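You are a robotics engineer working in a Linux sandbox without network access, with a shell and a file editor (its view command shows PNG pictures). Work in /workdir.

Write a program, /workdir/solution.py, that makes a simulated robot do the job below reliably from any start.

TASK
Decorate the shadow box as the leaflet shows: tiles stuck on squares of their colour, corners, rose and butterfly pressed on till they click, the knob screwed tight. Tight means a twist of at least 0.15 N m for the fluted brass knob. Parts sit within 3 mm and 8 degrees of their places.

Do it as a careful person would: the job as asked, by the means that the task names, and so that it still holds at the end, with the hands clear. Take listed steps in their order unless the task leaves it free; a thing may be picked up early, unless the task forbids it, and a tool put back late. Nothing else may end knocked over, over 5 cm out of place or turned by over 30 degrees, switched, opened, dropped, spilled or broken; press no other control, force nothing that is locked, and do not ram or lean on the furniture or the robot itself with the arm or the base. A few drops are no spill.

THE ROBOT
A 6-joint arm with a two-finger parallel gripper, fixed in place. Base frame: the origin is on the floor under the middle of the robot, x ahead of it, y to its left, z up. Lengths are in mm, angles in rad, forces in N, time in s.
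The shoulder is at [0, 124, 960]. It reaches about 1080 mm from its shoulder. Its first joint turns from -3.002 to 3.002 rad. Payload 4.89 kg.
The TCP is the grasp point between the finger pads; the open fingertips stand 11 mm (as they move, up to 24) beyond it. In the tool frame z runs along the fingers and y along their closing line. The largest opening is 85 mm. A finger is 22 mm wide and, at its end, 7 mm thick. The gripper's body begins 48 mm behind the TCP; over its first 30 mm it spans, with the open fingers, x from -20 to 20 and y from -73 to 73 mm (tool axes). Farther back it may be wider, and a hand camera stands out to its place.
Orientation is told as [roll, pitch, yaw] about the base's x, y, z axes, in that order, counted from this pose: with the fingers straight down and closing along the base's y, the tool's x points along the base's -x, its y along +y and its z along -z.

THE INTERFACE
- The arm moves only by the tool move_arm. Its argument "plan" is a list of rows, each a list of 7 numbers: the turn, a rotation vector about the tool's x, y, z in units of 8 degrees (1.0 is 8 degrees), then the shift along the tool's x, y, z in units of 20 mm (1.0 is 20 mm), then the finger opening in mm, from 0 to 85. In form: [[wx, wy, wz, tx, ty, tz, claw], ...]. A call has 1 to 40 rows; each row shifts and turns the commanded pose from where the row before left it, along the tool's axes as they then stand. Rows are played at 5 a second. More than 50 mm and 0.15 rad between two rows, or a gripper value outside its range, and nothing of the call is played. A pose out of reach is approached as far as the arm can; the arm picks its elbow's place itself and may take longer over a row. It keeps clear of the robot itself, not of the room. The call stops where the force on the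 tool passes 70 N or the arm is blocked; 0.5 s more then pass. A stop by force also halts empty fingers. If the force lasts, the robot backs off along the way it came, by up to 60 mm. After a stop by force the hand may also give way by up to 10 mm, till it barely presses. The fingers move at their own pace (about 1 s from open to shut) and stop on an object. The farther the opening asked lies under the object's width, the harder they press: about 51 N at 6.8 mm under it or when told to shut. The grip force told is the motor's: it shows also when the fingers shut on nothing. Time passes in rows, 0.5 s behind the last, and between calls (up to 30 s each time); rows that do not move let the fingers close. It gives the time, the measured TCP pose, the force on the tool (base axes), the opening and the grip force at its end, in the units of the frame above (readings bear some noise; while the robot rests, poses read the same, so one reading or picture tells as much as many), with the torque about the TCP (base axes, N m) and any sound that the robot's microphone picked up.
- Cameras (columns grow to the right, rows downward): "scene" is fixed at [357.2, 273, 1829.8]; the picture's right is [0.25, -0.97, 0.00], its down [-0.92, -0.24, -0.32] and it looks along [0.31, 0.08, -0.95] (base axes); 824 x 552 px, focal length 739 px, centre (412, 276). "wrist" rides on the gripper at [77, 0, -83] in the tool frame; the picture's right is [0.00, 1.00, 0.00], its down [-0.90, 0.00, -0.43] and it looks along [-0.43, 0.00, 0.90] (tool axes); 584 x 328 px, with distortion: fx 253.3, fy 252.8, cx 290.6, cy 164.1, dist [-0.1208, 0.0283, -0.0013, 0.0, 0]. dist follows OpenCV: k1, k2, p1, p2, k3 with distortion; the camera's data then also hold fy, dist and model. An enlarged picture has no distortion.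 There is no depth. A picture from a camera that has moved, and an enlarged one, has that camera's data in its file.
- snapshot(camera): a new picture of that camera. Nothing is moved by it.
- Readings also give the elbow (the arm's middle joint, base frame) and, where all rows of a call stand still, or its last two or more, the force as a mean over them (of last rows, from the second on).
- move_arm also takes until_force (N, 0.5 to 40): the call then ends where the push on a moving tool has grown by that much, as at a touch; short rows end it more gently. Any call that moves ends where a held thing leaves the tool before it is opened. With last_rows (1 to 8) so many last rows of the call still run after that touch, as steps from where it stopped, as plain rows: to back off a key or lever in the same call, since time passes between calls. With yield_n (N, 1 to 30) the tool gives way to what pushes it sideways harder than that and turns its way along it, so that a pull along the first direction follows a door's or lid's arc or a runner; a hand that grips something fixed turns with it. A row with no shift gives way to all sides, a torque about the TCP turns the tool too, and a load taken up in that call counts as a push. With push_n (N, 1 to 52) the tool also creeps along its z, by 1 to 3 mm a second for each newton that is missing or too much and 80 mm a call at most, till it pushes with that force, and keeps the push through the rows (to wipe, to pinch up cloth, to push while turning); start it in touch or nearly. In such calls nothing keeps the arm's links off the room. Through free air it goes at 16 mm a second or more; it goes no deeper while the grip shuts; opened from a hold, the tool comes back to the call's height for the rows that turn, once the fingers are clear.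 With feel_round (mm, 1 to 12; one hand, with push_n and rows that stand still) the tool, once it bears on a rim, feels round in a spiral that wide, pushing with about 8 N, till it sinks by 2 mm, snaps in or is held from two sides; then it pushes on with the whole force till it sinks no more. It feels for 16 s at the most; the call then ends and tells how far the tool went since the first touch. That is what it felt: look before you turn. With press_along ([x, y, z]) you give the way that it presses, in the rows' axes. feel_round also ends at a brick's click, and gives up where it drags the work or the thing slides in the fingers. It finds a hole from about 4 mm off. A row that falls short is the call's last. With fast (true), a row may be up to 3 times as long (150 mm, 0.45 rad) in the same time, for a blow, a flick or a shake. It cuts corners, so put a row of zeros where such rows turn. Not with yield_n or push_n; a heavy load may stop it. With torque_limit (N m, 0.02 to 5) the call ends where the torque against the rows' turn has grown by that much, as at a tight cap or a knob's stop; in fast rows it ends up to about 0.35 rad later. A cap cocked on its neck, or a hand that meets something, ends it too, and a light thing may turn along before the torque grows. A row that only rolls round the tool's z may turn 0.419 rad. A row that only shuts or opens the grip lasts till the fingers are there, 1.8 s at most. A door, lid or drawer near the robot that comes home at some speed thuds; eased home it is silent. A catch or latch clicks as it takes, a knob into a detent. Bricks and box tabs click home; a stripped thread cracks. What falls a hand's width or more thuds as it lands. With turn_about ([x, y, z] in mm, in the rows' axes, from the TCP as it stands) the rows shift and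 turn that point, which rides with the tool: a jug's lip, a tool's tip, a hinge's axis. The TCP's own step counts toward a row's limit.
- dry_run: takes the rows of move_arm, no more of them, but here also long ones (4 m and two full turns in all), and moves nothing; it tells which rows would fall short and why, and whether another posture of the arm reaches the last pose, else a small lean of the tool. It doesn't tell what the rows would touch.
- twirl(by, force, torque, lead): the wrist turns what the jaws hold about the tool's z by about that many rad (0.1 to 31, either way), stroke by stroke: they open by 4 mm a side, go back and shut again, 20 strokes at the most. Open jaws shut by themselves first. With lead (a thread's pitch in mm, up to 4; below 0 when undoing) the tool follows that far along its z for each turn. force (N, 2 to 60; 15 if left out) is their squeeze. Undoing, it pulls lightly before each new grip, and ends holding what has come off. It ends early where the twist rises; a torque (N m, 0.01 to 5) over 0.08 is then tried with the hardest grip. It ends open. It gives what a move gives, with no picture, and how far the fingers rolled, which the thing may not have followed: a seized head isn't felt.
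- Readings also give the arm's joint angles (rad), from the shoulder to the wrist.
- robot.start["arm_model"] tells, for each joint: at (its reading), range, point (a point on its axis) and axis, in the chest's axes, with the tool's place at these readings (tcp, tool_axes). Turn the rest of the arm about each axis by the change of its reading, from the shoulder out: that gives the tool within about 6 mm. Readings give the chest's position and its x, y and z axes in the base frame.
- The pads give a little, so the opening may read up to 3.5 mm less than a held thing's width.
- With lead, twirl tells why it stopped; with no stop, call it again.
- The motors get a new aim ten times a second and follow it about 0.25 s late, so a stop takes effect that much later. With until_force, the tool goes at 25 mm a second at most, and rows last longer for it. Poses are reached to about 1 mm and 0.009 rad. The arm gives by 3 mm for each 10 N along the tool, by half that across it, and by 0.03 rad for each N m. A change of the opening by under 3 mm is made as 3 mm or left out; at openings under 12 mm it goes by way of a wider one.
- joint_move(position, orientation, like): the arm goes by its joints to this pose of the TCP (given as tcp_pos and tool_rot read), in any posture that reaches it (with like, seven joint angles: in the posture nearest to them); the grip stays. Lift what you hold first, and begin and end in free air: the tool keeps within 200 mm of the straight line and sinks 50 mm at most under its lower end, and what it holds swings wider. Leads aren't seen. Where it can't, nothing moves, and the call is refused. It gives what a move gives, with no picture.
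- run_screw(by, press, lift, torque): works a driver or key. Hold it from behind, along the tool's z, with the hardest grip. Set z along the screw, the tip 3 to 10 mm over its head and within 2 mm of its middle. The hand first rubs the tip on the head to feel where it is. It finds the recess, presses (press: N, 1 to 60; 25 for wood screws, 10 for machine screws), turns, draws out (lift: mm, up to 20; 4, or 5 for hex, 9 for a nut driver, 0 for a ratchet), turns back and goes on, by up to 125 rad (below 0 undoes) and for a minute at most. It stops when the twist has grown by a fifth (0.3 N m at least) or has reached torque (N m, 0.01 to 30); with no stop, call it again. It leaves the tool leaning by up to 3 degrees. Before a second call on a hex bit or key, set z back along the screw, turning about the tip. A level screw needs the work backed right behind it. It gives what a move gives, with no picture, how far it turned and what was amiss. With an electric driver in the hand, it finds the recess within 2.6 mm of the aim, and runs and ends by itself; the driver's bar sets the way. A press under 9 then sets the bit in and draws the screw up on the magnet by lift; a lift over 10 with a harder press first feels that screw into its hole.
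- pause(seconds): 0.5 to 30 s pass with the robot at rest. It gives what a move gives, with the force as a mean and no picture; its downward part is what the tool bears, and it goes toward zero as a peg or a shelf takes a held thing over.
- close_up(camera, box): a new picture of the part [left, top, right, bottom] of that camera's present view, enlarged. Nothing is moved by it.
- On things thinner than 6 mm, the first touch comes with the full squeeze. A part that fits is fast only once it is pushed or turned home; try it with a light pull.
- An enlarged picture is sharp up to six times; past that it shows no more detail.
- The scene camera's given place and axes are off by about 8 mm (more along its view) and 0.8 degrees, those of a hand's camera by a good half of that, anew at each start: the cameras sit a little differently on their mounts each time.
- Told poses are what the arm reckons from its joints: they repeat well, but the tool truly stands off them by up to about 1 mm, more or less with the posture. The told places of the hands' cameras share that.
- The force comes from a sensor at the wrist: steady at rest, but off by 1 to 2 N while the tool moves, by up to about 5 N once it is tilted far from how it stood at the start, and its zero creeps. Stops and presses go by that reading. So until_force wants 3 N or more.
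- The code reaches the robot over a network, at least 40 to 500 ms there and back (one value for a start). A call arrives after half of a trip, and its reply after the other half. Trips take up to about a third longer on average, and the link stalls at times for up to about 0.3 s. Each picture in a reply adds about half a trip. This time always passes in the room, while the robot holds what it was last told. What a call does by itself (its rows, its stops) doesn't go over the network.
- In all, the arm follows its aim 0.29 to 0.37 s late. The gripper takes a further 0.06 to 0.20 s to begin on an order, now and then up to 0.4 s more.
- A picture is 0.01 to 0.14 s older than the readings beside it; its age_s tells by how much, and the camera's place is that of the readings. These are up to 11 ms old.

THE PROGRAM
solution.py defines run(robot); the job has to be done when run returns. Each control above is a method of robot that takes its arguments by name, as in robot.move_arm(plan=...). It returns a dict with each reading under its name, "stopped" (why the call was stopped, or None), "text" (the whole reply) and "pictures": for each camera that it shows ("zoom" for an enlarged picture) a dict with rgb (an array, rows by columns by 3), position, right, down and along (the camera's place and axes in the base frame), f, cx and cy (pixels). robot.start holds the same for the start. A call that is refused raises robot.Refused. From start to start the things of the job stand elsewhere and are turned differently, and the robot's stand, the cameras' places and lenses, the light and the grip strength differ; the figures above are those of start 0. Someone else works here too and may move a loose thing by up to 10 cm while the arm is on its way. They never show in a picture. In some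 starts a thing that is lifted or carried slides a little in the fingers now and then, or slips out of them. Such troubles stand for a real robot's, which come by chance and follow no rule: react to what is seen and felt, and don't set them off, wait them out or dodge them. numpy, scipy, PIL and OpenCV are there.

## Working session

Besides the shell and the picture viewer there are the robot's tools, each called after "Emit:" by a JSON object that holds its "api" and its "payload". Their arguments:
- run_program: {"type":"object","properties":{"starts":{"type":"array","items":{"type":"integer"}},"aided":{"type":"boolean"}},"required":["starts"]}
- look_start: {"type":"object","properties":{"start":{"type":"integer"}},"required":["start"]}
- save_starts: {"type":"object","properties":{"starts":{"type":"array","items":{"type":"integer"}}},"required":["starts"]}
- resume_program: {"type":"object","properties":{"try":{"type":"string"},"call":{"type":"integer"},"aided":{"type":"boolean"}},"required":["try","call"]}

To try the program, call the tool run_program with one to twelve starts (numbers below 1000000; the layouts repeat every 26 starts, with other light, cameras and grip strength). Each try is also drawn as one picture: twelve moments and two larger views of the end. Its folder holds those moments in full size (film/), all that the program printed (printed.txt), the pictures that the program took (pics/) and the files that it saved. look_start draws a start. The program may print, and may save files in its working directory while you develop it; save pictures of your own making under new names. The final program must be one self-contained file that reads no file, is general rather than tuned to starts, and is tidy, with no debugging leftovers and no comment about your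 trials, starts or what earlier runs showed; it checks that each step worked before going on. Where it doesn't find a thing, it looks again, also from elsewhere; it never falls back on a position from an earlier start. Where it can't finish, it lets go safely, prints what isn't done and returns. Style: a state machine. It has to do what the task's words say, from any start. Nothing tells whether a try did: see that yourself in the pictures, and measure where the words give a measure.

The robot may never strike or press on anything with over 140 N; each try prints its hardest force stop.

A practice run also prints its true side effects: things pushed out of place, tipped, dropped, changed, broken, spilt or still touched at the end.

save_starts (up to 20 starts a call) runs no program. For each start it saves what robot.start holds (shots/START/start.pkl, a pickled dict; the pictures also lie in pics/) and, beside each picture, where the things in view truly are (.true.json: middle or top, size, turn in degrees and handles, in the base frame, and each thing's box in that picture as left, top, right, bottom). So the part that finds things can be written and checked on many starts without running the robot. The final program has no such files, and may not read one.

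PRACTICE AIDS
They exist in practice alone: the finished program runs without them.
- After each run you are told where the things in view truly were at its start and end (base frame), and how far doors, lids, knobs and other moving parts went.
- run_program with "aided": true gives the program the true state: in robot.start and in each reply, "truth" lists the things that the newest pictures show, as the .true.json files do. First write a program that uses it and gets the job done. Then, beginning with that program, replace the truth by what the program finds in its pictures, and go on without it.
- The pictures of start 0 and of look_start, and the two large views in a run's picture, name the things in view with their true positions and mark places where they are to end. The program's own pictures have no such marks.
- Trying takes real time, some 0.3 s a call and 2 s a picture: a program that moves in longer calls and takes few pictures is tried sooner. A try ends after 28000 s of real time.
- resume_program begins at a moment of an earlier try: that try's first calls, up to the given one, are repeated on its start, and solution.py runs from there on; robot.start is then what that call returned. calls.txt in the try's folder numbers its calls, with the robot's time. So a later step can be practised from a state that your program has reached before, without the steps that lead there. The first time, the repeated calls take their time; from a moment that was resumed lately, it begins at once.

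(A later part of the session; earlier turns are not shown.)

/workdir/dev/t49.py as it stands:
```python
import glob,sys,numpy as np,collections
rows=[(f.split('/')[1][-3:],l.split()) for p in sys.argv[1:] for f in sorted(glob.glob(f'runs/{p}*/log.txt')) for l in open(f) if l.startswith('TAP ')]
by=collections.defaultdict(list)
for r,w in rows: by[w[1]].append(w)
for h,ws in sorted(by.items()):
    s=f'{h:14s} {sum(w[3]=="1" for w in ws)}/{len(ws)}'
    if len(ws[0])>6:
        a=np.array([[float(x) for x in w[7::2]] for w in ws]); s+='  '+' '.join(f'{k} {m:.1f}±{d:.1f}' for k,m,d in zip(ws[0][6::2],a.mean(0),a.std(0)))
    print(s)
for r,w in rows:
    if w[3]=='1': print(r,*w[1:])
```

Emit:
{"api": "run_program", "payload": {"starts": [325,328,329,330,331,332,333,334,338,339], "aided": true}}

```text
start 325: the program ran to its end; ended at 666 s after 392 calls; force stops 0; side effects: sb tile8 on the floor; sb tile9 on the floor; sb tile4 broken; picture: runs/064_start325/film.png
truly, at the start (base frame, mm): gessoed shadow box middle [657.0, -82.0, 758.0], turned -2.0 degrees; teal pearl tile middle [720.0, -288.0, 743.0], turned -116.0 degrees; pink pearl tile middle [661.0, -323.0, 743.0], turned 152.0 degrees; teal pearl tile middle [822.0, -485.0, 740.0], turned -61.0 degrees; pink pearl tile middle [599.0, -444.0, 743.0], turned 5.0 degrees; teal pearl tile middle [808.0, -397.0, 743.0], turned 59.0 degrees; pink pearl tile middle [836.0, -353.0, 740.0], turned -71.0 degrees; teal pearl tile middle [792.0, -312.0, 743.0], turned -154.0 degrees; pink pearl tile middle [538.0, -413.0, 738.0], turned 170.0 degrees; teal pearl tile middle [716.0, -403.0, 743.0], turned 53.0 degrees; pink pearl tile middle [604.0, -383.0, 743.0], turned -30.0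 degrees; filigree corner middle [552.0, 271.0, 746.0], turned -2.0 degrees; filigree corner middle [728.0, 324.0, 736.0], turned 96.0 degrees; filigree corner middle [627.0, 245.0, 744.0], turned 161.0 degrees; filigree corner middle [542.0, 146.0, 742.0], turned 26.0 degrees; brass keyhole trim middle [758.0, 130.0, 742.0], turned 40.0 degrees
truly, at the end (base frame, mm): gessoed shadow box middle [655.0, -82.0, 758.0], turned -2.0 degrees; teal pearl tile middle [621.0, -181.0, 770.0], turned -87.0 degrees; pink pearl tile middle [554.0, -48.0, 771.0], turned 178.0 degrees; teal pearl tile middle [555.0, -18.0, 771.0], turned -92.0 degrees; pink pearl tile middle [644.0, -183.0, 770.0], turned 93.0 degrees; pink pearl tile middle [599.0, -181.0, 770.0], turned -87.0 degrees; teal pearl tile middle [577.0, -180.0, 770.0], turned -177.0 degrees; pink pearl tile middle [555.0, -180.0, 770.0], turned -177.0 degrees; pink pearl tile middle [314.0, -69.0, 11.0], turned -162.0 degrees; filigree corner middle [552.0, 271.0, 746.0], turned -2.0 degrees; filigree corner middle [728.0, 324.0, 736.0], turned 96.0 degrees; filigree corner middle [627.0, 245.0, 744.0], turned 161.0 degrees; filigree corner middle [542.0, 146.0, 742.0], turned 26.0 degrees; brass keyhole trim middle [758.0, 130.0, 742.0], turned 40.0 degrees; fluted brass knob middle [635.0, 140.0, 754.0], turned 147.0 degrees; resin rose middle [650.0, 330.0, 738.0], turned -1.0 degrees
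The box is decorated.

start 328: the program ran to its end; ended at 2980 s after 1865 calls; force stops 0; side effects: sb tile3 on the floor; picture: runs/064_start328/film.png
truly, at the start (base frame, mm): gessoed shadow box middle [562.0, 362.0, 758.0], turned -86.0 degrees; teal pearl tile middle [507.0, 173.0, 742.0], turned 57.0 degrees; pink pearl tile middle [624.0, 185.0, 734.0], turned 102.0 degrees; teal pearl tile middle [684.0, 74.0, 743.0], turned -40.0 degrees; pink pearl tile middle [706.0, -25.0, 743.0], turned 87.0 degrees; teal pearl tile middle [737.0, 26.0, 740.0], turned 100.0 degrees; pink pearl tile middle [490.0, 54.0, 743.0], turned -95.0 degrees; teal pearl tile middle [443.0, 56.0, 740.0], turned -152.0 degrees; pink pearl tile middle [441.0, 139.0, 739.0], turned 54.0 degrees; teal pearl tile middle [637.0, -39.0, 739.0], turned 150.0 degrees; pink pearl tile middle [564.0, -46.0, 734.0], turned 61.0 degrees; filigree corner middle [428.0, 739.0, 737.0], turned 87.0 degrees; filigree corner middle [469.0, 664.0, 744.0], turned -141.0 degrees; filigree corner middle [623.0, 782.0, 736.0], turned 59.0 degrees; filigree corner middle [643.0, 557.0, 744.0], turned -97.0 degrees; brass keyhole trim middle [799.0, 672.0, 734.0], turned 43.0 degrees
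truly, at the end (base frame, mm): gessoed shadow box middle [552.0, 386.0, 758.0], turned -82.0 degrees; teal pearl tile middle [494.0, 527.0, 734.0], turned 5.0 degrees; pink pearl tile middle [447.0, 424.0, 770.0], turned -168.0 degrees; teal pearl tile middle [591.0, 525.0, 753.0], turned 5.0 degrees; teal pearl tile middle [443.0, 445.0, 770.0], turned -168.0 degrees; pink pearl tile middle [567.0, 493.0, 770.0], turned -81.0 degrees; teal pearl tile middle [450.0, 402.0, 771.0], turned -78.0 degrees; pink pearl tile middle [438.0, 467.0, 770.0], turned 102.0 degrees; teal pearl tile middle [528.0, 561.0, 742.0], turned -68.0 degrees; pink pearl tile middle [508.0, 485.0, 770.0], turned 8.0 degrees; filigree corner middle [426.0, 743.0, 737.0], turned 100.0 degrees; filigree corner middle [469.0, 674.0, 744.0], turned -140.0 degrees; filigree corner middle [623.0, 782.0, 736.0], turned 59.0 degrees; filigree corner middle [645.0, 569.0, 744.0], turned -96.0 degrees; brass keyhole trim middle [799.0, 672.0, 734.0], turned 43.0 degrees; fluted brass knob middle [572.0, 569.0, 754.0], turned 91.0 degrees
PICK: the fingers met something on the way to the pink tile
CHECK: the teal tile does not sit in its place
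The box is decorated.

start 329: the program ran to its end; ended at 2691 s after 1639 calls; force stops 0; side effects: none; picture: runs/064_start329/film.png
truly, at the start (base frame, mm): gessoed shadow box middle [545.0, -325.0, 758.0], turned -136.0 degrees; teal pearl tile middle [480.0, -502.0, 734.0], turned -54.0 degrees; pink pearl tile middle [262.0, -440.0, 741.0], turned -76.0 degrees; teal pearl tile middle [425.0, -620.0, 743.0], turned 151.0 degrees; pink pearl tile middle [335.0, -604.0, 743.0], turned 148.0 degrees; teal pearl tile middle [275.0, -566.0, 743.0], turned 139.0 degrees; pink pearl tile middle [287.0, -482.0, 743.0], turned 171.0 degrees; teal pearl tile middle [409.0, -480.0, 743.0], turned -112.0 degrees; pink pearl tile middle [362.0, -450.0, 743.0], turned 152.0 degrees; teal pearl tile middle [223.0, -503.0, 743.0], turned 180.0 degrees; pink pearl tile middle [419.0, -675.0, 743.0], turned 14.0 degrees; filigree corner middle [696.0, -22.0, 744.0], turned 122.0 degrees; filigree corner middle [807.0, 2.0, 736.0], turned -155.0 degrees; filigree corner middle [889.0, -76.0, 736.0], turned 139.0 degrees; filigree corner middle [749.0, -90.0, 744.0], turned -14.0 degrees; brass keyhole trim middle [855.0, -258.0, 741.0], turned 144.0 degrees
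truly, at the end (base frame, mm): gessoed shadow box middle [554.0, -307.0, 758.0], turned -132.0 degrees; teal pearl tile middle [544.0, -167.0, 770.0], turned 65.0 degrees; pink pearl tile middle [531.0, -185.0, 770.0], turned -115.0 degrees; teal pearl tile middle [646.0, -150.0, 742.0], turned 130.0 degrees; pink pearl tile middle [697.0, -216.0, 742.0], turned 140.0 degrees; teal pearl tile middle [670.0, -189.0, 742.0], turned 134.0 degrees; pink pearl tile middle [616.0, -142.0, 743.0], turned -127.0 degrees; teal pearl tile middle [629.0, -162.0, 741.0], turned 148.0 degrees; teal pearl tile middle [668.0, -271.0, 771.0], turned -132.0 degrees; pink pearl tile middle [643.0, -185.0, 738.0], turned -134.0 degrees; filigree corner middle [702.0, -18.0, 744.0], turned 121.0 degrees; filigree corner middle [807.0, 2.0, 736.0], turned -155.0 degrees; filigree corner middle [889.0, -76.0, 736.0], turned 139.0 degrees; filigree corner middle [753.0, -88.0, 744.0], turned -15.0 degrees; brass keyhole trim middle [856.0, -258.0, 741.0], turned 143.0 degrees; fluted brass knob middle [748.0, -171.0, 754.0], turned -138.0 degrees
CHECK: the teal tile does not sit in its place
The box is decorated.

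start 330: the program ran to its end; ended at 2189 s after 1401 calls; force stops 0; side effects: none; picture: runs/064_start330/film.png
truly, at the start (base frame, mm): gessoed shadow box middle [564.0, 405.0, 758.0], turned -89.0 degrees; teal pearl tile middle [437.0, 90.0, 738.0], turned -173.0 degrees; pink pearl tile middle [438.0, 206.0, 739.0], turned 30.0 degrees; teal pearl tile middle [653.0, 73.0, 743.0], turned -140.0 degrees; pink pearl tile middle [717.0, 104.0, 743.0], turned -65.0 degrees; teal pearl tile middle [627.0, 14.0, 740.0], turned -55.0 degrees; pink pearl tile middle [668.0, 141.0, 743.0], turned -50.0 degrees; teal pearl tile middle [614.0, 224.0, 741.0], turned 169.0 degrees; pink pearl tile middle [577.0, 164.0, 743.0], turned 55.0 degrees; teal pearl tile middle [490.0, 82.0, 743.0], turned 173.0 degrees; pink pearl tile middle [532.0, 124.0, 743.0], turned -81.0 degrees; filigree corner middle [444.0, 662.0, 744.0], turned 88.0 degrees; filigree corner middle [631.0, 648.0, 744.0], turned 129.0 degrees; filigree corner middle [488.0, 816.0, 736.0], turned -156.0 degrees; filigree corner middle [574.0, 766.0, 744.0], turned -98.0 degrees; brass keyhole trim middle [745.0, 682.0, 740.0], turned -5.0 degrees
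truly, at the end (base frame, mm): gessoed shadow box middle [562.0, 412.0, 758.0], turned -88.0 degrees; teal pearl tile middle [510.0, 569.0, 741.0], turned 2.0 degrees; pink pearl tile middle [466.0, 584.0, 742.0], turned -89.0 degrees; teal pearl tile middle [627.0, 586.0, 742.0], turned 81.0 degrees; pink pearl tile middle [460.0, 411.0, 770.0], turned 5.0 degrees; teal pearl tile middle [556.0, 574.0, 739.0], turned 1.0 degrees; pink pearl tile middle [458.0, 455.0, 770.0], turned 5.0 degrees; teal pearl tile middle [508.0, 593.0, 742.0], turned -114.0 degrees; pink pearl tile middle [588.0, 516.0, 770.0], turned 92.0 degrees; teal pearl tile middle [464.0, 433.0, 770.0], turned -175.0 degrees; pink pearl tile middle [533.0, 574.0, 740.0], turned 90.0 degrees; filigree corner middle [444.0, 662.0, 744.0], turned 88.0 degrees; filigree corner middle [631.0, 648.0, 744.0], turned 129.0 degrees; filigree corner middle [488.0, 816.0, 736.0], turned -156.0 degrees; filigree corner middle [574.0, 766.0, 744.0], turned -98.0 degrees; brass keyhole trim middle [745.0, 682.0, 740.0], turned -5.0 degrees
AIM: the teal tile has slid in the fingers
The box is decorated.

start 331: the program ran to its end; ended at 2697 s after 1550 calls; force stops 0; side effects: sb tile0 on the floor; sb tile2 on the floor; sb tile8 on the floor; sb tile9 on the floor; sb tile0 broken; sb tile1 broken; picture: runs/064_start331/film.png
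truly, at the start (base frame, mm): gessoed shadow box middle [515.0, 382.0, 758.0], turned -9.0 degrees; teal pearl tile middle [641.0, 195.0, 743.0], turned -86.0 degrees; pink pearl tile middle [384.0, 158.0, 734.0], turned 178.0 degrees; teal pearl tile middle [665.0, 58.0, 743.0], turned -101.0 degrees; pink pearl tile middle [424.0, 105.0, 743.0], turned 142.0 degrees; teal pearl tile middle [700.0, 140.0, 734.0], turned 124.0 degrees; pink pearl tile middle [538.0, 137.0, 743.0], turned -168.0 degrees; teal pearl tile middle [549.0, 200.0, 743.0], turned -60.0 degrees; pink pearl tile middle [467.0, 208.0, 743.0], turned 9.0 degrees; teal pearl tile middle [647.0, 127.0, 743.0], turned -27.0 degrees; pink pearl tile middle [548.0, 37.0, 743.0], turned 101.0 degrees; filigree corner middle [419.0, 718.0, 744.0], turned 60.0 degrees; filigree corner middle [395.0, 615.0, 744.0], turned 169.0 degrees; filigree corner middle [572.0, 738.0, 744.0], turned -40.0 degrees; filigree corner middle [487.0, 834.0, 736.0], turned 50.0 degrees; brass keyhole trim middle [645.0, 680.0, 742.0], turned -90.0 degrees
truly, at the end (base frame, mm): gessoed shadow box middle [485.0, 382.0, 758.0], turned -6.0 degrees; pink pearl tile middle [-8850.0, 900.0, -59996.0], turned -93.0 degrees; teal pearl tile middle [372.0, 172.0, 4.0], turned 166.0 degrees; pink pearl tile middle [517.0, 275.0, 770.0], turned 174.0 degrees; teal pearl tile middle [-8850.0, 3896.0, -60002.0], turned 153.0 degrees; pink pearl tile middle [473.0, 280.0, 771.0], turned 174.0 degrees; teal pearl tile middle [495.0, 277.0, 770.0], turned -96.0 degrees; pink pearl tile middle [-8854.0, 6900.0, -60002.0], turned -139.0 degrees; filigree corner middle [419.0, 718.0, 744.0], turned 60.0 degrees; filigree corner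 middle [395.0, 615.0, 744.0], turned 169.0 degrees; filigree corner middle [572.0, 738.0, 744.0], turned -40.0 degrees; filigree corner middle [487.0, 834.0, 736.0], turned 50.0 degrees; brass keyhole trim middle [645.0, 680.0, 742.0], turned -90.0 degrees; fluted brass knob middle [520.0, 608.0, 754.0], turned 90.0 degrees; resin rose middle [391.0, 833.0, 738.0], turned -107.0 degrees; copper butterfly middle [500.0, 658.0, 744.0], turned -179.0 degrees
PICK: the teal tile is not where it was
The box is decorated.

start 332: the program ran to its end; ended at 701 s after 381 calls; force stops 0; side effects: none; picture: runs/064_start332/film.png
truly, at the start (base frame, mm): gessoed shadow box middle [558.0, 392.0, 758.0], turned -91.0 degrees; teal pearl tile middle [506.0, 215.0, 743.0], turned -175.0 degrees; pink pearl tile middle [573.0, 215.0, 743.0], turned 64.0 degrees; teal pearl tile middle [641.0, 114.0, 743.0], turned 156.0 degrees; pink pearl tile middle [710.0, 135.0, 743.0], turned -37.0 degrees; teal pearl tile middle [467.0, 67.0, 743.0], turned -95.0 degrees; pink pearl tile middle [594.0, 40.0, 743.0], turned -161.0 degrees; teal pearl tile middle [482.0, 173.0, 743.0], turned -1.0 degrees; pink pearl tile middle [618.0, 219.0, 743.0], turned -62.0 degrees; teal pearl tile middle [590.0, 87.0, 743.0], turned -90.0 degrees; pink pearl tile middle [514.0, 3.0, 734.0], turned 170.0 degrees; filigree corner middle [461.0, 671.0, 744.0], turned -38.0 degrees; filigree corner middle [463.0, 830.0, 736.0], turned 66.0 degrees; filigree corner middle [545.0, 835.0, 736.0], turned 75.0 degrees; filigree corner middle [543.0, 663.0, 744.0], turned 180.0 degrees; brass keyhole trim middle [740.0, 726.0, 740.0], turned 117.0 degrees
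truly, at the end (base frame, mm): 
The box is decorated.

start 333: the program ran to its end; ended at 1969 s after 1170 calls; force stops 0; side effects: none; picture: runs/064_start333/film.png
truly, at the start (base frame, mm): gessoed shadow box middle [619.0, 154.0, 758.0], turned -85.0 degrees; teal pearl tile middle [491.0, -198.0, 739.0], turned 170.0 degrees; pink pearl tile middle [611.0, -50.0, 743.0], turned -80.0 degrees; teal pearl tile middle [556.0, -199.0, 743.0], turned -68.0 degrees; pink pearl tile middle [735.0, -108.0, 743.0], turned -98.0 degrees; teal pearl tile middle [788.0, -167.0, 740.0], turned -59.0 degrees; pink pearl tile middle [746.0, -228.0, 743.0], turned 39.0 degrees; teal pearl tile middle [492.0, -85.0, 740.0], turned -56.0 degrees; pink pearl tile middle [680.0, -22.0, 739.0], turned -92.0 degrees; teal pearl tile middle [625.0, -238.0, 740.0], turned 139.0 degrees; pink pearl tile middle [549.0, -249.0, 734.0], turned -16.0 degrees; filigree corner middle [480.0, 447.0, 740.0], turned 106.0 degrees; filigree corner middle [582.0, 578.0, 736.0], turned 145.0 degrees; filigree corner middle [675.0, 528.0, 745.0], turned -138.0 degrees; filigree corner middle [589.0, 416.0, 744.0], turned -57.0 degrees; brass keyhole trim middle [847.0, 479.0, 734.0], turned 14.0 degrees
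truly, at the end (base frame, mm): gessoed shadow box middle [615.0, 161.0, 758.0], turned -84.0 degrees; teal pearl tile middle [515.0, 137.0, 770.0], turned 96.0 degrees; pink pearl tile middle [650.0, 317.0, 735.0], turned 3.0 degrees; teal pearl tile middle [506.0, 222.0, 770.0], turned 4.0 degrees; pink pearl tile middle [557.0, 318.0, 741.0], turned 99.0 degrees; teal pearl tile middle [595.0, 320.0, 738.0], turned 90.0 degrees; pink pearl tile middle [512.0, 159.0, 770.0], turned 6.0 degrees; teal pearl tile middle [654.0, 336.0, 749.0], turned 93.0 degrees; pink pearl tile middle [497.0, 245.0, 770.0], turned 86.0 degrees; teal pearl tile middle [533.0, 314.0, 741.0], turned -175.0 degrees; pink pearl tile middle [519.0, 91.0, 770.0], turned 96.0 degrees; filigree corner middle [480.0, 447.0, 740.0], turned 106.0 degrees; filigree corner middle [582.0, 578.0, 736.0], turned 145.0 degrees; filigree corner middle [675.0, 528.0, 745.0], turned -138.0 degrees; filigree corner middle [589.0, 416.0, 744.0], turned -57.0 degrees; brass keyhole trim middle [847.0, 479.0, 734.0], turned 14.0 degrees
The box is decorated.

start 334: the program ran to its end; ended at 785 s after 449 calls; force stops 0; side effects: none; picture: runs/064_start334/film.png
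truly, at the start (base frame, mm): gessoed shadow box middle [513.0, 438.0, 758.0], turned -88.0 degrees; teal pearl tile middle [472.0, 262.0, 743.0], turned -27.0 degrees; pink pearl tile middle [407.0, 233.0, 743.0], turned -2.0 degrees; teal pearl tile middle [642.0, 142.0, 743.0], turned 3.0 degrees; pink pearl tile middle [510.0, 79.0, 743.0], turned 162.0 degrees; teal pearl tile middle [672.0, 192.0, 743.0], turned 91.0 degrees; pink pearl tile middle [642.0, 83.0, 743.0], turned 86.0 degrees; teal pearl tile middle [447.0, 220.0, 743.0], turned 26.0 degrees; pink pearl tile middle [389.0, 168.0, 734.0], turned -90.0 degrees; teal pearl tile middle [627.0, 186.0, 743.0], turned -20.0 degrees; pink pearl tile middle [593.0, 59.0, 739.0], turned 14.0 degrees; filigree corner middle [435.0, 785.0, 744.0], turned -90.0 degrees; filigree corner middle [498.0, 667.0, 744.0], turned 48.0 degrees; filigree corner middle [440.0, 878.0, 736.0], turned -77.0 degrees; filigree corner middle [530.0, 764.0, 744.0], turned 119.0 degrees; brass keyhole trim middle [672.0, 779.0, 742.0], turned 104.0 degrees
truly, at the end (base frame, mm): 
The box is decorated.

start 338: the program ran to its end; ended at 866 s after 515 calls; force stops 0; side effects: none; picture: runs/064_start338/film.png
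truly, at the start (base frame, mm): gessoed shadow box middle [673.0, 339.0, 758.0], turned -92.0 degrees; teal pearl tile middle [536.0, 57.0, 734.0], turned -75.0 degrees; pink pearl tile middle [779.0, 154.0, 743.0], turned 111.0 degrees; teal pearl tile middle [611.0, 66.0, 743.0], turned 127.0 degrees; pink pearl tile middle [810.0, -17.0, 743.0], turned -69.0 degrees; teal pearl tile middle [790.0, 66.0, 743.0], turned -69.0 degrees; pink pearl tile middle [614.0, 10.0, 743.0], turned 95.0 degrees; teal pearl tile middle [679.0, 167.0, 743.0], turned 75.0 degrees; pink pearl tile middle [788.0, 110.0, 743.0], turned 36.0 degrees; teal pearl tile middle [674.0, 81.0, 743.0], turned 56.0 degrees; pink pearl tile middle [768.0, -45.0, 738.0], turned 151.0 degrees; filigree corner middle [615.0, 559.0, 744.0], turned -60.0 degrees; filigree corner middle [606.0, 664.0, 744.0], turned 151.0 degrees; filigree corner middle [741.0, 772.0, 736.0], turned -137.0 degrees; filigree corner middle [559.0, 753.0, 737.0], turned 26.0 degrees; brass keyhole trim middle [795.0, 630.0, 742.0], turned -90.0 degrees
truly, at the end (base frame, mm): gessoed shadow box middle [671.0, 342.0, 758.0], turned -92.0 degrees; teal pearl tile middle [568.0, 375.0, 770.0], turned 2.0 degrees; pink pearl tile middle [680.0, 503.0, 740.0], turned 25.0 degrees; teal pearl tile middle [716.0, 503.0, 734.0], turned 12.0 degrees; pink pearl tile middle [572.0, 441.0, 770.0], turned 2.0 degrees; teal pearl tile middle [680.0, 523.0, 739.0], turned 90.0 degrees; pink pearl tile middle [571.0, 397.0, 770.0], turned 92.0 degrees; teal pearl tile middle [571.0, 419.0, 770.0], turned -178.0 degrees; pink pearl tile middle [569.0, 353.0, 770.0], turned 2.0 degrees; teal pearl tile middle [614.0, 512.0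, 741.0], turned -62.0 degrees; pink pearl tile middle [647.0, 513.0, 734.0], turned -92.0 degrees; filigree corner middle [615.0, 559.0, 744.0], turned -60.0 degrees; filigree corner middle [606.0, 664.0, 744.0], turned 151.0 degrees; filigree corner middle [741.0, 772.0, 736.0], turned -137.0 degrees; filigree corner middle [559.0, 753.0, 737.0], turned 27.0 degrees; brass keyhole trim middle [795.0, 630.0, 742.0], turned -90.0 degrees
The box is decorated.

start 339: the program ran to its end; ended at 740 s after 404 calls; force stops 0; side effects: none; picture: runs/064_start339/film.png
truly, at the start (base frame, mm): gessoed shadow box middle [610.0, -34.0, 758.0], turned 98.0 degrees; teal pearl tile middle [558.0, -219.0, 740.0], turned -31.0 degrees; pink pearl tile middle [517.0, -233.0, 743.0], turned 95.0 degrees; teal pearl tile middle [824.0, -291.0, 734.0], turned -175.0 degrees; pink pearl tile middle [745.0, -425.0, 742.0], turned -80.0 degrees; teal pearl tile middle [746.0, -319.0, 743.0], turned -105.0 degrees; pink pearl tile middle [549.0, -296.0, 743.0], turned -85.0 degrees; teal pearl tile middle [668.0, -244.0, 743.0], turned -173.0 degrees; pink pearl tile middle [496.0, -343.0, 740.0], turned 115.0 degrees; teal pearl tile middle [653.0, -405.0, 743.0], turned 71.0 degrees; pink pearl tile middle [728.0, -376.0, 743.0], turned 142.0 degrees; filigree corner middle [540.0, 290.0, 744.0], turned -90.0 degrees; filigree corner middle [687.0, 254.0, 744.0], turned 72.0 degrees; filigree corner middle [511.0, 368.0, 736.0], turned 113.0 degrees; filigree corner middle [608.0, 251.0, 744.0], turned 128.0 degrees; brass keyhole trim middle [769.0, 246.0, 742.0], turned 81.0 degrees
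truly, at the end (base frame, mm): 
PICK: the teal tile is not where it was
The box is decorated.
```

```bash
cd /workdir && python dev/t49.py 064 | head -70; grep -h '!!\|Error\|SLIPPED' runs/064*/log.txt | sort | uniq -c; grep -h '^real' runs/064*/log.txt | cut -c1-12 | tr '\n' ' '; for s in 328 330; do grep -B14 -A6 'does not sit' runs/063_start$s/log.txt | cut -c1-170; done
```

```text
gripped        42/70
rub16_1        0/19  lat 2.5±1.1 Fz 10.0±0.9 G 0.0±0.0
rub16_1+dab    1/37  lat 2.8±1.4 Fz 9.9±0.9 G 2.4±0.6
rub16_2        7/19  lat 4.9±0.9 Fz 9.8±1.4 G 0.0±0.0
rub16_2+dab    0/26  lat 4.8±0.8 Fz 9.5±1.3 G 2.5±0.5
rub8_1         3/18  lat 2.3±0.8 Fz 5.1±0.8 G 0.0±0.0
rub8_1+dab     0/24  lat 2.3±0.8 Fz 5.2±0.6 G 2.3±0.6
rub8_2         4/20  lat 2.8±0.7 Fz 4.8±1.1 G 0.0±0.0
rub8_2+dab     0/33  lat 2.9±0.7 Fz 5.1±1.0 G 2.4±0.5
sliprub16_1+dab 0/2  lat 2.4±1.2 Fz 10.1±0.8 G 2.2±0.0
sliprub16_2+dab 0/1  lat 4.9±0.0 Fz 9.9±0.0 G 3.1±0.0
sliprub8_1     0/1  lat 2.5±0.0 Fz 5.3±0.0 G 0.0±0.0
sliprub8_1+dab 0/3  lat 2.6±0.2 Fz 5.6±0.7 G 2.3±0.8
sliprub8_2+dab 1/3  lat 3.4±0.7 Fz 5.1±0.9 G 2.0±0.5
328 gripped 4 1 d 32
328 gripped 5 1 d 10
328 gripped 7 1 d 29
328 gripped 8 1 d 60
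328 gripped 9 1 d 89
328 rub8_2 0 1 d 29 lat 2.6 Fz 4.2 G 0.0
328 rub8_1 2 1 d 29 lat 2.6 Fz 4.5 G 0.0
329 gripped 0 1 d 62
329 gripped 1 1 d 30
329 gripped 3 1 d 30
329 gripped 6 1 d 8
329 gripped 9 1 d 9
329 rub16_1+dab 5 1 d 60 lat 2.1 Fz 9.8 G 2.3
329 rub16_2 7 1 d 31 lat 4.3 Fz 8.9 G 0.0
329 rub16_2 2 1 d 60 lat 4.4 Fz 8.7 G 0.0
329 rub16_2 8 1 d 105 lat 4.3 Fz 10.7 G 0.0
330 gripped 2 1 d 31
330 gripped 5 1 d 9
330 gripped 6 1 d 22
330 gripped 7 1 d 30
330 rub8_2 4 1 d 29 lat 3.9 Fz 6.4 G 0.0
330 sliprub8_2+dab 0 1 d 30 lat 2.9 Fz 4.2 G 2.2
330 rub16_2 1 1 d 59 lat 5.9 Fz 11.4 G 0.0
330 rub16_2 8 1 d 30 lat 4.7 Fz 8.2 G 0.0
330 rub8_2 9 1 d 62 lat 2.5 Fz 4.7 G 0.0
331 gripped 1 1 d 30
331 gripped 2 1 d 61
331 gripped 3 1 d 75
331 gripped 4 1 d 66
331 gripped 5 1 d 59
331 gripped 6 1 d 29
331 gripped 8 1 d 8
331 gripped 9 1 d 16
331 rub8_1 0 1 d 112 lat 1.7 Fz 4.7 G 0.0
333 gripped 0 1 d 29
333 gripped 2 1 d 31
333 gripped 3 1 d 29
333 gripped 5 1 d 31
333 gripped 7 1 d 7
333 gripped 8 1 d 17
333 rub8_1 1 1 d 72 lat 2.2 Fz 4.3 G 0.0
333 rub16_2 6 1 d 23 lat 3.5 Fz 9.8 G 0.0
333 rub16_2 4 1 d 61 lat 3.8 Fz 8.1 G 0.0
334 gripped 0 1 d 58
334 gripped 1 1 d 27
334 gripped 4 1 d 31
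334 gripped 5 1 d 30
334 gripped 8 1 d 9
334 gripped 9 1 d 17
338 gripped 0 1 d 43
338 gripped 1 1 d 60
338 gripped 2 1 d 30
338 gripped 4 1 d 30
338 gripped 5 1 d 8
338 gripped 7 1 d 7
338 gripped 8 1 d 39
      1   !! aim Setback('the teal tile has slid in the fingers') w 21.9
      1   !! check Setback('the teal tile does not sit in its place') w 69.9
      1   !! check Setback('the teal tile does not sit in its place') w 70.8
      1   !! pick Setback('the fingers met something on the way to the pink tile') w 31.2
      1   !! pick Setback('the teal tile is not where it was') w 30.8
      1   !! pick Setback('the teal tile is not where it was') w 31.0
      3 IndexError: list index out of range
      3 SLIPPED
      1 ValueError: min() iterable argument is empty
real 600.078 real 664.195 real 645.505 real 576.234 real 605.289 real 620.039 real 554.493 real 576.256 real 627.886 real 645.075   AIM #258 
   fit[40] #260 BOX_TOP agree 0.84 d(tool) [-0.53 -0.19 -0.04] [-0.  0.  0.] | truth d [1.05 0.5  7.98] yaw -0.4 tilt 0
   fit[41] #261 DOT agree 1.00 d(tool) [-0.02  0.28 -0.  ] [ 0. -0. -0.] 
   fit[42] #262 TILE_SHAPE agree 0.83 d(tool) [-2.52 -0.   -0.22] [-0.  0.  0.] | truth d [4.05 0.44 0.46] yaw -90.2 tilt 1
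   fit[43] #262 TILE_SHAPE agree 0.88 d(tool) [-3.79  0.    1.21] [-0.  0.  0.] | truth d [ 5.19  0.52 -1.07] yaw -90.2 tilt 1
  FASTEN #262 
   put_on [-0.22  0.23  0.17] F [-1.3  -1.13  6.58]
  PRESS #271 
   bear 12.0 [-1.27  0.84 10.58] z 798.8
   bear 4.0 [-0.66 -0.17  2.88] z 799.1
   press_on 0.31
   fit[44] #292 BOX_TOP agree 0.86 d(tool) [0.38 0.16 0.  ] [ 0.   0.  -0.1] | truth d [0.66 0.91 7.98] yaw -0.3 tilt 0
   fit[45] #293 TILE_SHAPE agree 0.99 d(tool) [2.57 0.97 0.01] [ 0.   0.  -0.1] | truth d [ 1.37  1.51 -0.47] yaw -89.2 tilt 0
   fit[46] #293 TILE_TOP agree 0.98 d(tool) [2.93 0.86 0.01] [-0.  -0.   0.6] | truth d [ 1.02  1.38 -0.47] yaw 0.1 tilt 0
  !! check Setback('the teal tile does not sit in its place') w 70.5
  RECOVER #293 
LOCATE #293 teal tile
   locate[47] #297 teal tile agree 0.99 [553.  466.3 766.8] yaw 3 tilt 0.0 | truth d [0.98 1.33 0.34] yaw -89.5 tilt 0
   grasp open 31.0 lean 0 tooltilt 0 roll 0.5 slack 247
   fit[48] #300 TILE_TOP agree 0.99 d(tool) [ 0.53 -0.04  0.  ] [ 0.  0. -0.] | truth d [0.45 1.25 0.34] yaw 0.5 tilt 0
   took w 22.0 [ 0.47  0.   26.14]
  AIM #241 
   fit[38] #243 BOX_TOP agree 0.78 d(tool) [ 0.02 -0.58  0.01] [ 0.  -0.  -0.1] | truth d [-2.13  0.08  7.24] yaw 0.4 tilt 0
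   fit[39] #244 DOT agree 1.00 d(tool) [-0.39  0.35 -0.07] [-0.  0.  0.] 
   fit[40] #245 TILE_SHAPE agree 0.50 d(tool) [0.21 0.   0.04] [ 0. -0. -0.] | truth d [-1.62 -0.35 -2.81] yaw -89.5 tilt 12
   fit[41] #245 TILE_SHAPE agree 0.77 d(tool) [-2.6   0.02  2.76] [ 0. -0. -0.] | truth d [ 0.66 -0.3  -5.98] yaw -89.5 tilt 12
  FASTEN #245 
   put_on [-0.12  0.02 -2.78] F [-1.73 -1.32  6.11]
  PRESS #257 
   bear 12.0 [-2.39 -2.02 10.62] z 798.3
   bear 4.0 [-0.6   0.15  3.7 ] z 798.2
   press_on 0.16
   fit[42] #278 BOX_TOP agree 0.73 d(tool) [ 0.36 -0.47 -0.  ] [ 0. -0.  0.] | truth d [-2.09 -0.04  7.24] yaw 0.3 tilt 0
   fit[43] #279 TILE_TOP agree 0.30 d(tool) [-1.35 -0.74  0.  ] [ 0. -0.  0.] | truth d [ 2.6  -1.17 -1.21] yaw 0.3 tilt 0
   fit[44] #279 TILE_SHAPE agree 0.95 d(tool) [ 2.81  1.11 -0.  ] [ 0.  -0.   0.1] | truth d [-1.6   0.59 -1.21] yaw -89.8 tilt 0
  !! check Setback('the teal tile does not sit in its place') w 70.5
  RECOVER #279 
LOCATE #279 teal tile
   locate[45] #283 teal tile agree 0.99 [455.1 433.4 765.5] yaw 1 tilt 0.0 | truth d [-1.91  0.42 -1.04] yaw -89.7 tilt 0
   grasp open 31.0 lean 0 tooltilt 0 roll 0.6 slack 341
   fit[46] #286 TILE_TOP agree 0.61 d(tool) [ 0.07  0.48 -0.  ] [-0.  -0.  -0.2] | truth d [-1.99  0.9  -1.04] yaw 0.5 tilt 0
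   took w 21.9 [ 0.17  0.   25.57]
```

```bash
cd /workdir && grep -h 'PROBE pull' runs/*/log.txt | cut -c1-210 | sort -k3,3n | awk '{c[$3]++; if (c[$3]<=5) print}'; ls tmp/*leaf* start0/pics 2>/dev/null | head -20; python dev/t49.py 064 | head -1; for f in runs/064*/log.txt; do grep -h 'put_on' $f | awk '{gsub(/[\[\]]/," "); printf "%s ",$NF}'; grep -c 'TAP gripped . 1' $f; done
```

```text
PROBE pull 6 4.8 | 3.2(0.5) 0.6(0.2) 0.4(0.1) -0.0(0.1) -0.1(0.1)
PROBE pull 6 4.8 | 4.8(1.3) 2.9(0.7) 1.0(0.3) 0.4(0.3) -0.1(0.2) -0.2(0.1) -0.2(0.2)
PROBE pull 6 5.2 | 2.9(0.7) 2.9(0.7) 0.3(0.4) -0.2(0.3) -0.2(0.3) -0.1(0.6)
PROBE pull 6 5.3 | 2.9(0.6) 2.8(0.5) 0.1(0.4) 0.0(0.4) -0.3(0.4) -0.5(0.3)
PROBE pull 6 5.8 | 5.8(0.8) 3.7(0.3) 3.6(0.3) 1.2(0.5) 0.5(0.4) 0.5(0.3) 0.2(0.4)
PROBE pull 10 10.5 | 7.9(2.0) 5.4(1.3) 3.0(0.8) 2.9(0.8) 0.3(0.5) 0.2(0.6) -0.0(0.4) -0.3(0.4)
PROBE pull 10 10.9 | 5.7(1.2) 5.6(1.2) 3.2(0.5) 0.8(0.2) 0.3(0.2) 0.2(0.1) 0.2(0.1) 0.1(0.2)
PROBE pull 10 8.2 | 6.1(0.7) 4.1(1.1) 3.8(1.1) 1.9(2.1) 1.8(2.1) 0.2(0.5) 0.0(0.3) 0.0(0.2) -0.1(0.3)
PROBE pull 10 8.9 | 6.7(1.6) 4.4(2.0) 2.2(2.6) 2.3(2.6) 0.3(0.3) 0.0(0.4) 0.0(0.4) -0.1(0.6)
PROBE pull 10 9.6 | 7.3(1.6) 5.0(1.1) 3.3(0.5) 3.0(0.5) 0.6(0.2) 0.4(0.1) -0.0(0.2) -0.1(0.2)
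PROBE pull 15 13.0 | 10.5(1.9) 8.4(1.1) 3.9(3.4) 3.7(3.4) 1.8(2.7) 0.3(0.5) 0.1(0.3) 0.0(0.3) 0.0(0.3) -0.1(0.2)
PROBE pull 15 13.6 | 9.7(1.9) 6.6(1.9) 4.5(2.0) 4.4(2.0) 2.1(2.4) 2.1(2.4) 0.1(0.5) -0.2(0.6) -0.2(0.7) -0.2(0.6)
PROBE pull 15 13.7 | 8.4(1.9) 5.8(1.2) 3.2(0.6) 3.3(0.6) 0.6(0.1) 0.1(0.2) 0.0(0.2) -0.2(0.2)
PROBE pull 15 14.7 | 11.8(2.2) 7.3(1.2) 7.3(1.2) 4.8(1.8) 4.9(1.5) 3.0(0.4) 0.6(0.4) 0.4(0.4) 0.1(0.4) 0.1(0.3) -0.3(0.7)
PROBE pull 15 15.6 | 10.8(0.2) 9.1(2.3) 4.2(1.5) 4.0(1.5) 2.8(0.4) 2.9(0.4) 0.5(0.2) -0.0(0.0) -0.1(0.1) 0.0(0.1)
PROBE pull 35 31.1 | 28.6(4.9) 23.4(2.8) 20.7(3.2) 15.5(1.7) 12.9(1.5) 7.6(2.4) 7.4(2.4) 5.0(1.5) 5.0(1.6) 2.7(2.4) 0.8(0.2) 0.2(0.2) 0.0(0.1) 0.0(0.0)
PROBE pull 35 31.2 | 28.1(4.6) 25.4(3.9) 20.3(2.5) 17.6(1.9) 12.5(0.8) 9.9(0.6) 5.7(1.5) 3.4(1.0) 3.3(0.3) 0.7(0.2) 0.4(0.2) 0.0(0.2) -0.1(0.1)
PROBE pull 35 31.8 | 29.9(5.2) 27.6(4.6) 23.3(3.6) 21.0(3.1) 16.7(2.3) 14.4(2.0) 10.1(2.0) 7.9(2.4) 5.7(2.8) 4.1(3.1) 3.5(3.3) 1.3(3.8) 1.3(3.8) 0.2(0.1) -0.1(0.1) -0.2(0.2) -0.2(0.2)
PROBE pull 35 32.2 | 30.0(6.4) 25.2(2.9) 21.0(1.7) 18.2(0.8) 13.8(1.1) 11.5(1.7) 7.2(2.3) 7.1(2.3) 5.0(1.8) 5.0(1.8) 2.9(2.4) 1.0(0.1) 0.7(0.1) 0.1(0.1) 0.2(0.1) -0.1(0.2)
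PROBE pull 35 33.1 | 31.0(5.8) 26.6(4.5) 24.2(3.9) 19.8(2.9) 17.5(3.4) 12.7(1.7) 10.6(1.5) 6.1(1.0) 6.0(1.0) 4.0(0.8) 2.4(1.6) 2.6(0.7) 0.1(0.4) -0.2(0.2) -0.4(0.2) -0.7(0.3)
start0/pics:
000_scene.json
000_scene.png
000_wrist.json
000_wrist.png
gripped        42/70
5.26 4.59 5.06 4.74 4.56 4.73 7.02 5.17 4.94 5.23 0
4.55 5.06 5.56 4.63 6.71 4.64 4.7 6.63 4.63 5.17 4.72 4.59 5
5.64 5.2 6.07 4.59 4.54 4.72 5.3 5.05 5.78 4.99 5.11 5
5.72 4.68 4.63 6.29 6.6 4.91 5.61 4.94 5.67 4.6 4
6.24 5.32 4.6 6.46 6.83 4.87 4.89 4.81 5.11 5.14 4.62 8
4.53 7.09 6.55 5.88 5.37 5.95 6.58 4.81 4.96 5.13 0
4.94 5.58 6.91 6.91 5.03 6.6 4.75 4.86 4.58 6.08 6
4.58 5.72 4.6 6.7 4.73 5.8 4.83 5.79 4.85 5.13 6
4.8 4.72 5.88 5.54 5.75 6.07 4.7 6.25 4.54 4.84 8
6.6 4.8 4.79 7.33 4.67 4.9 4.97 7.1 4.68 4.59 0
```

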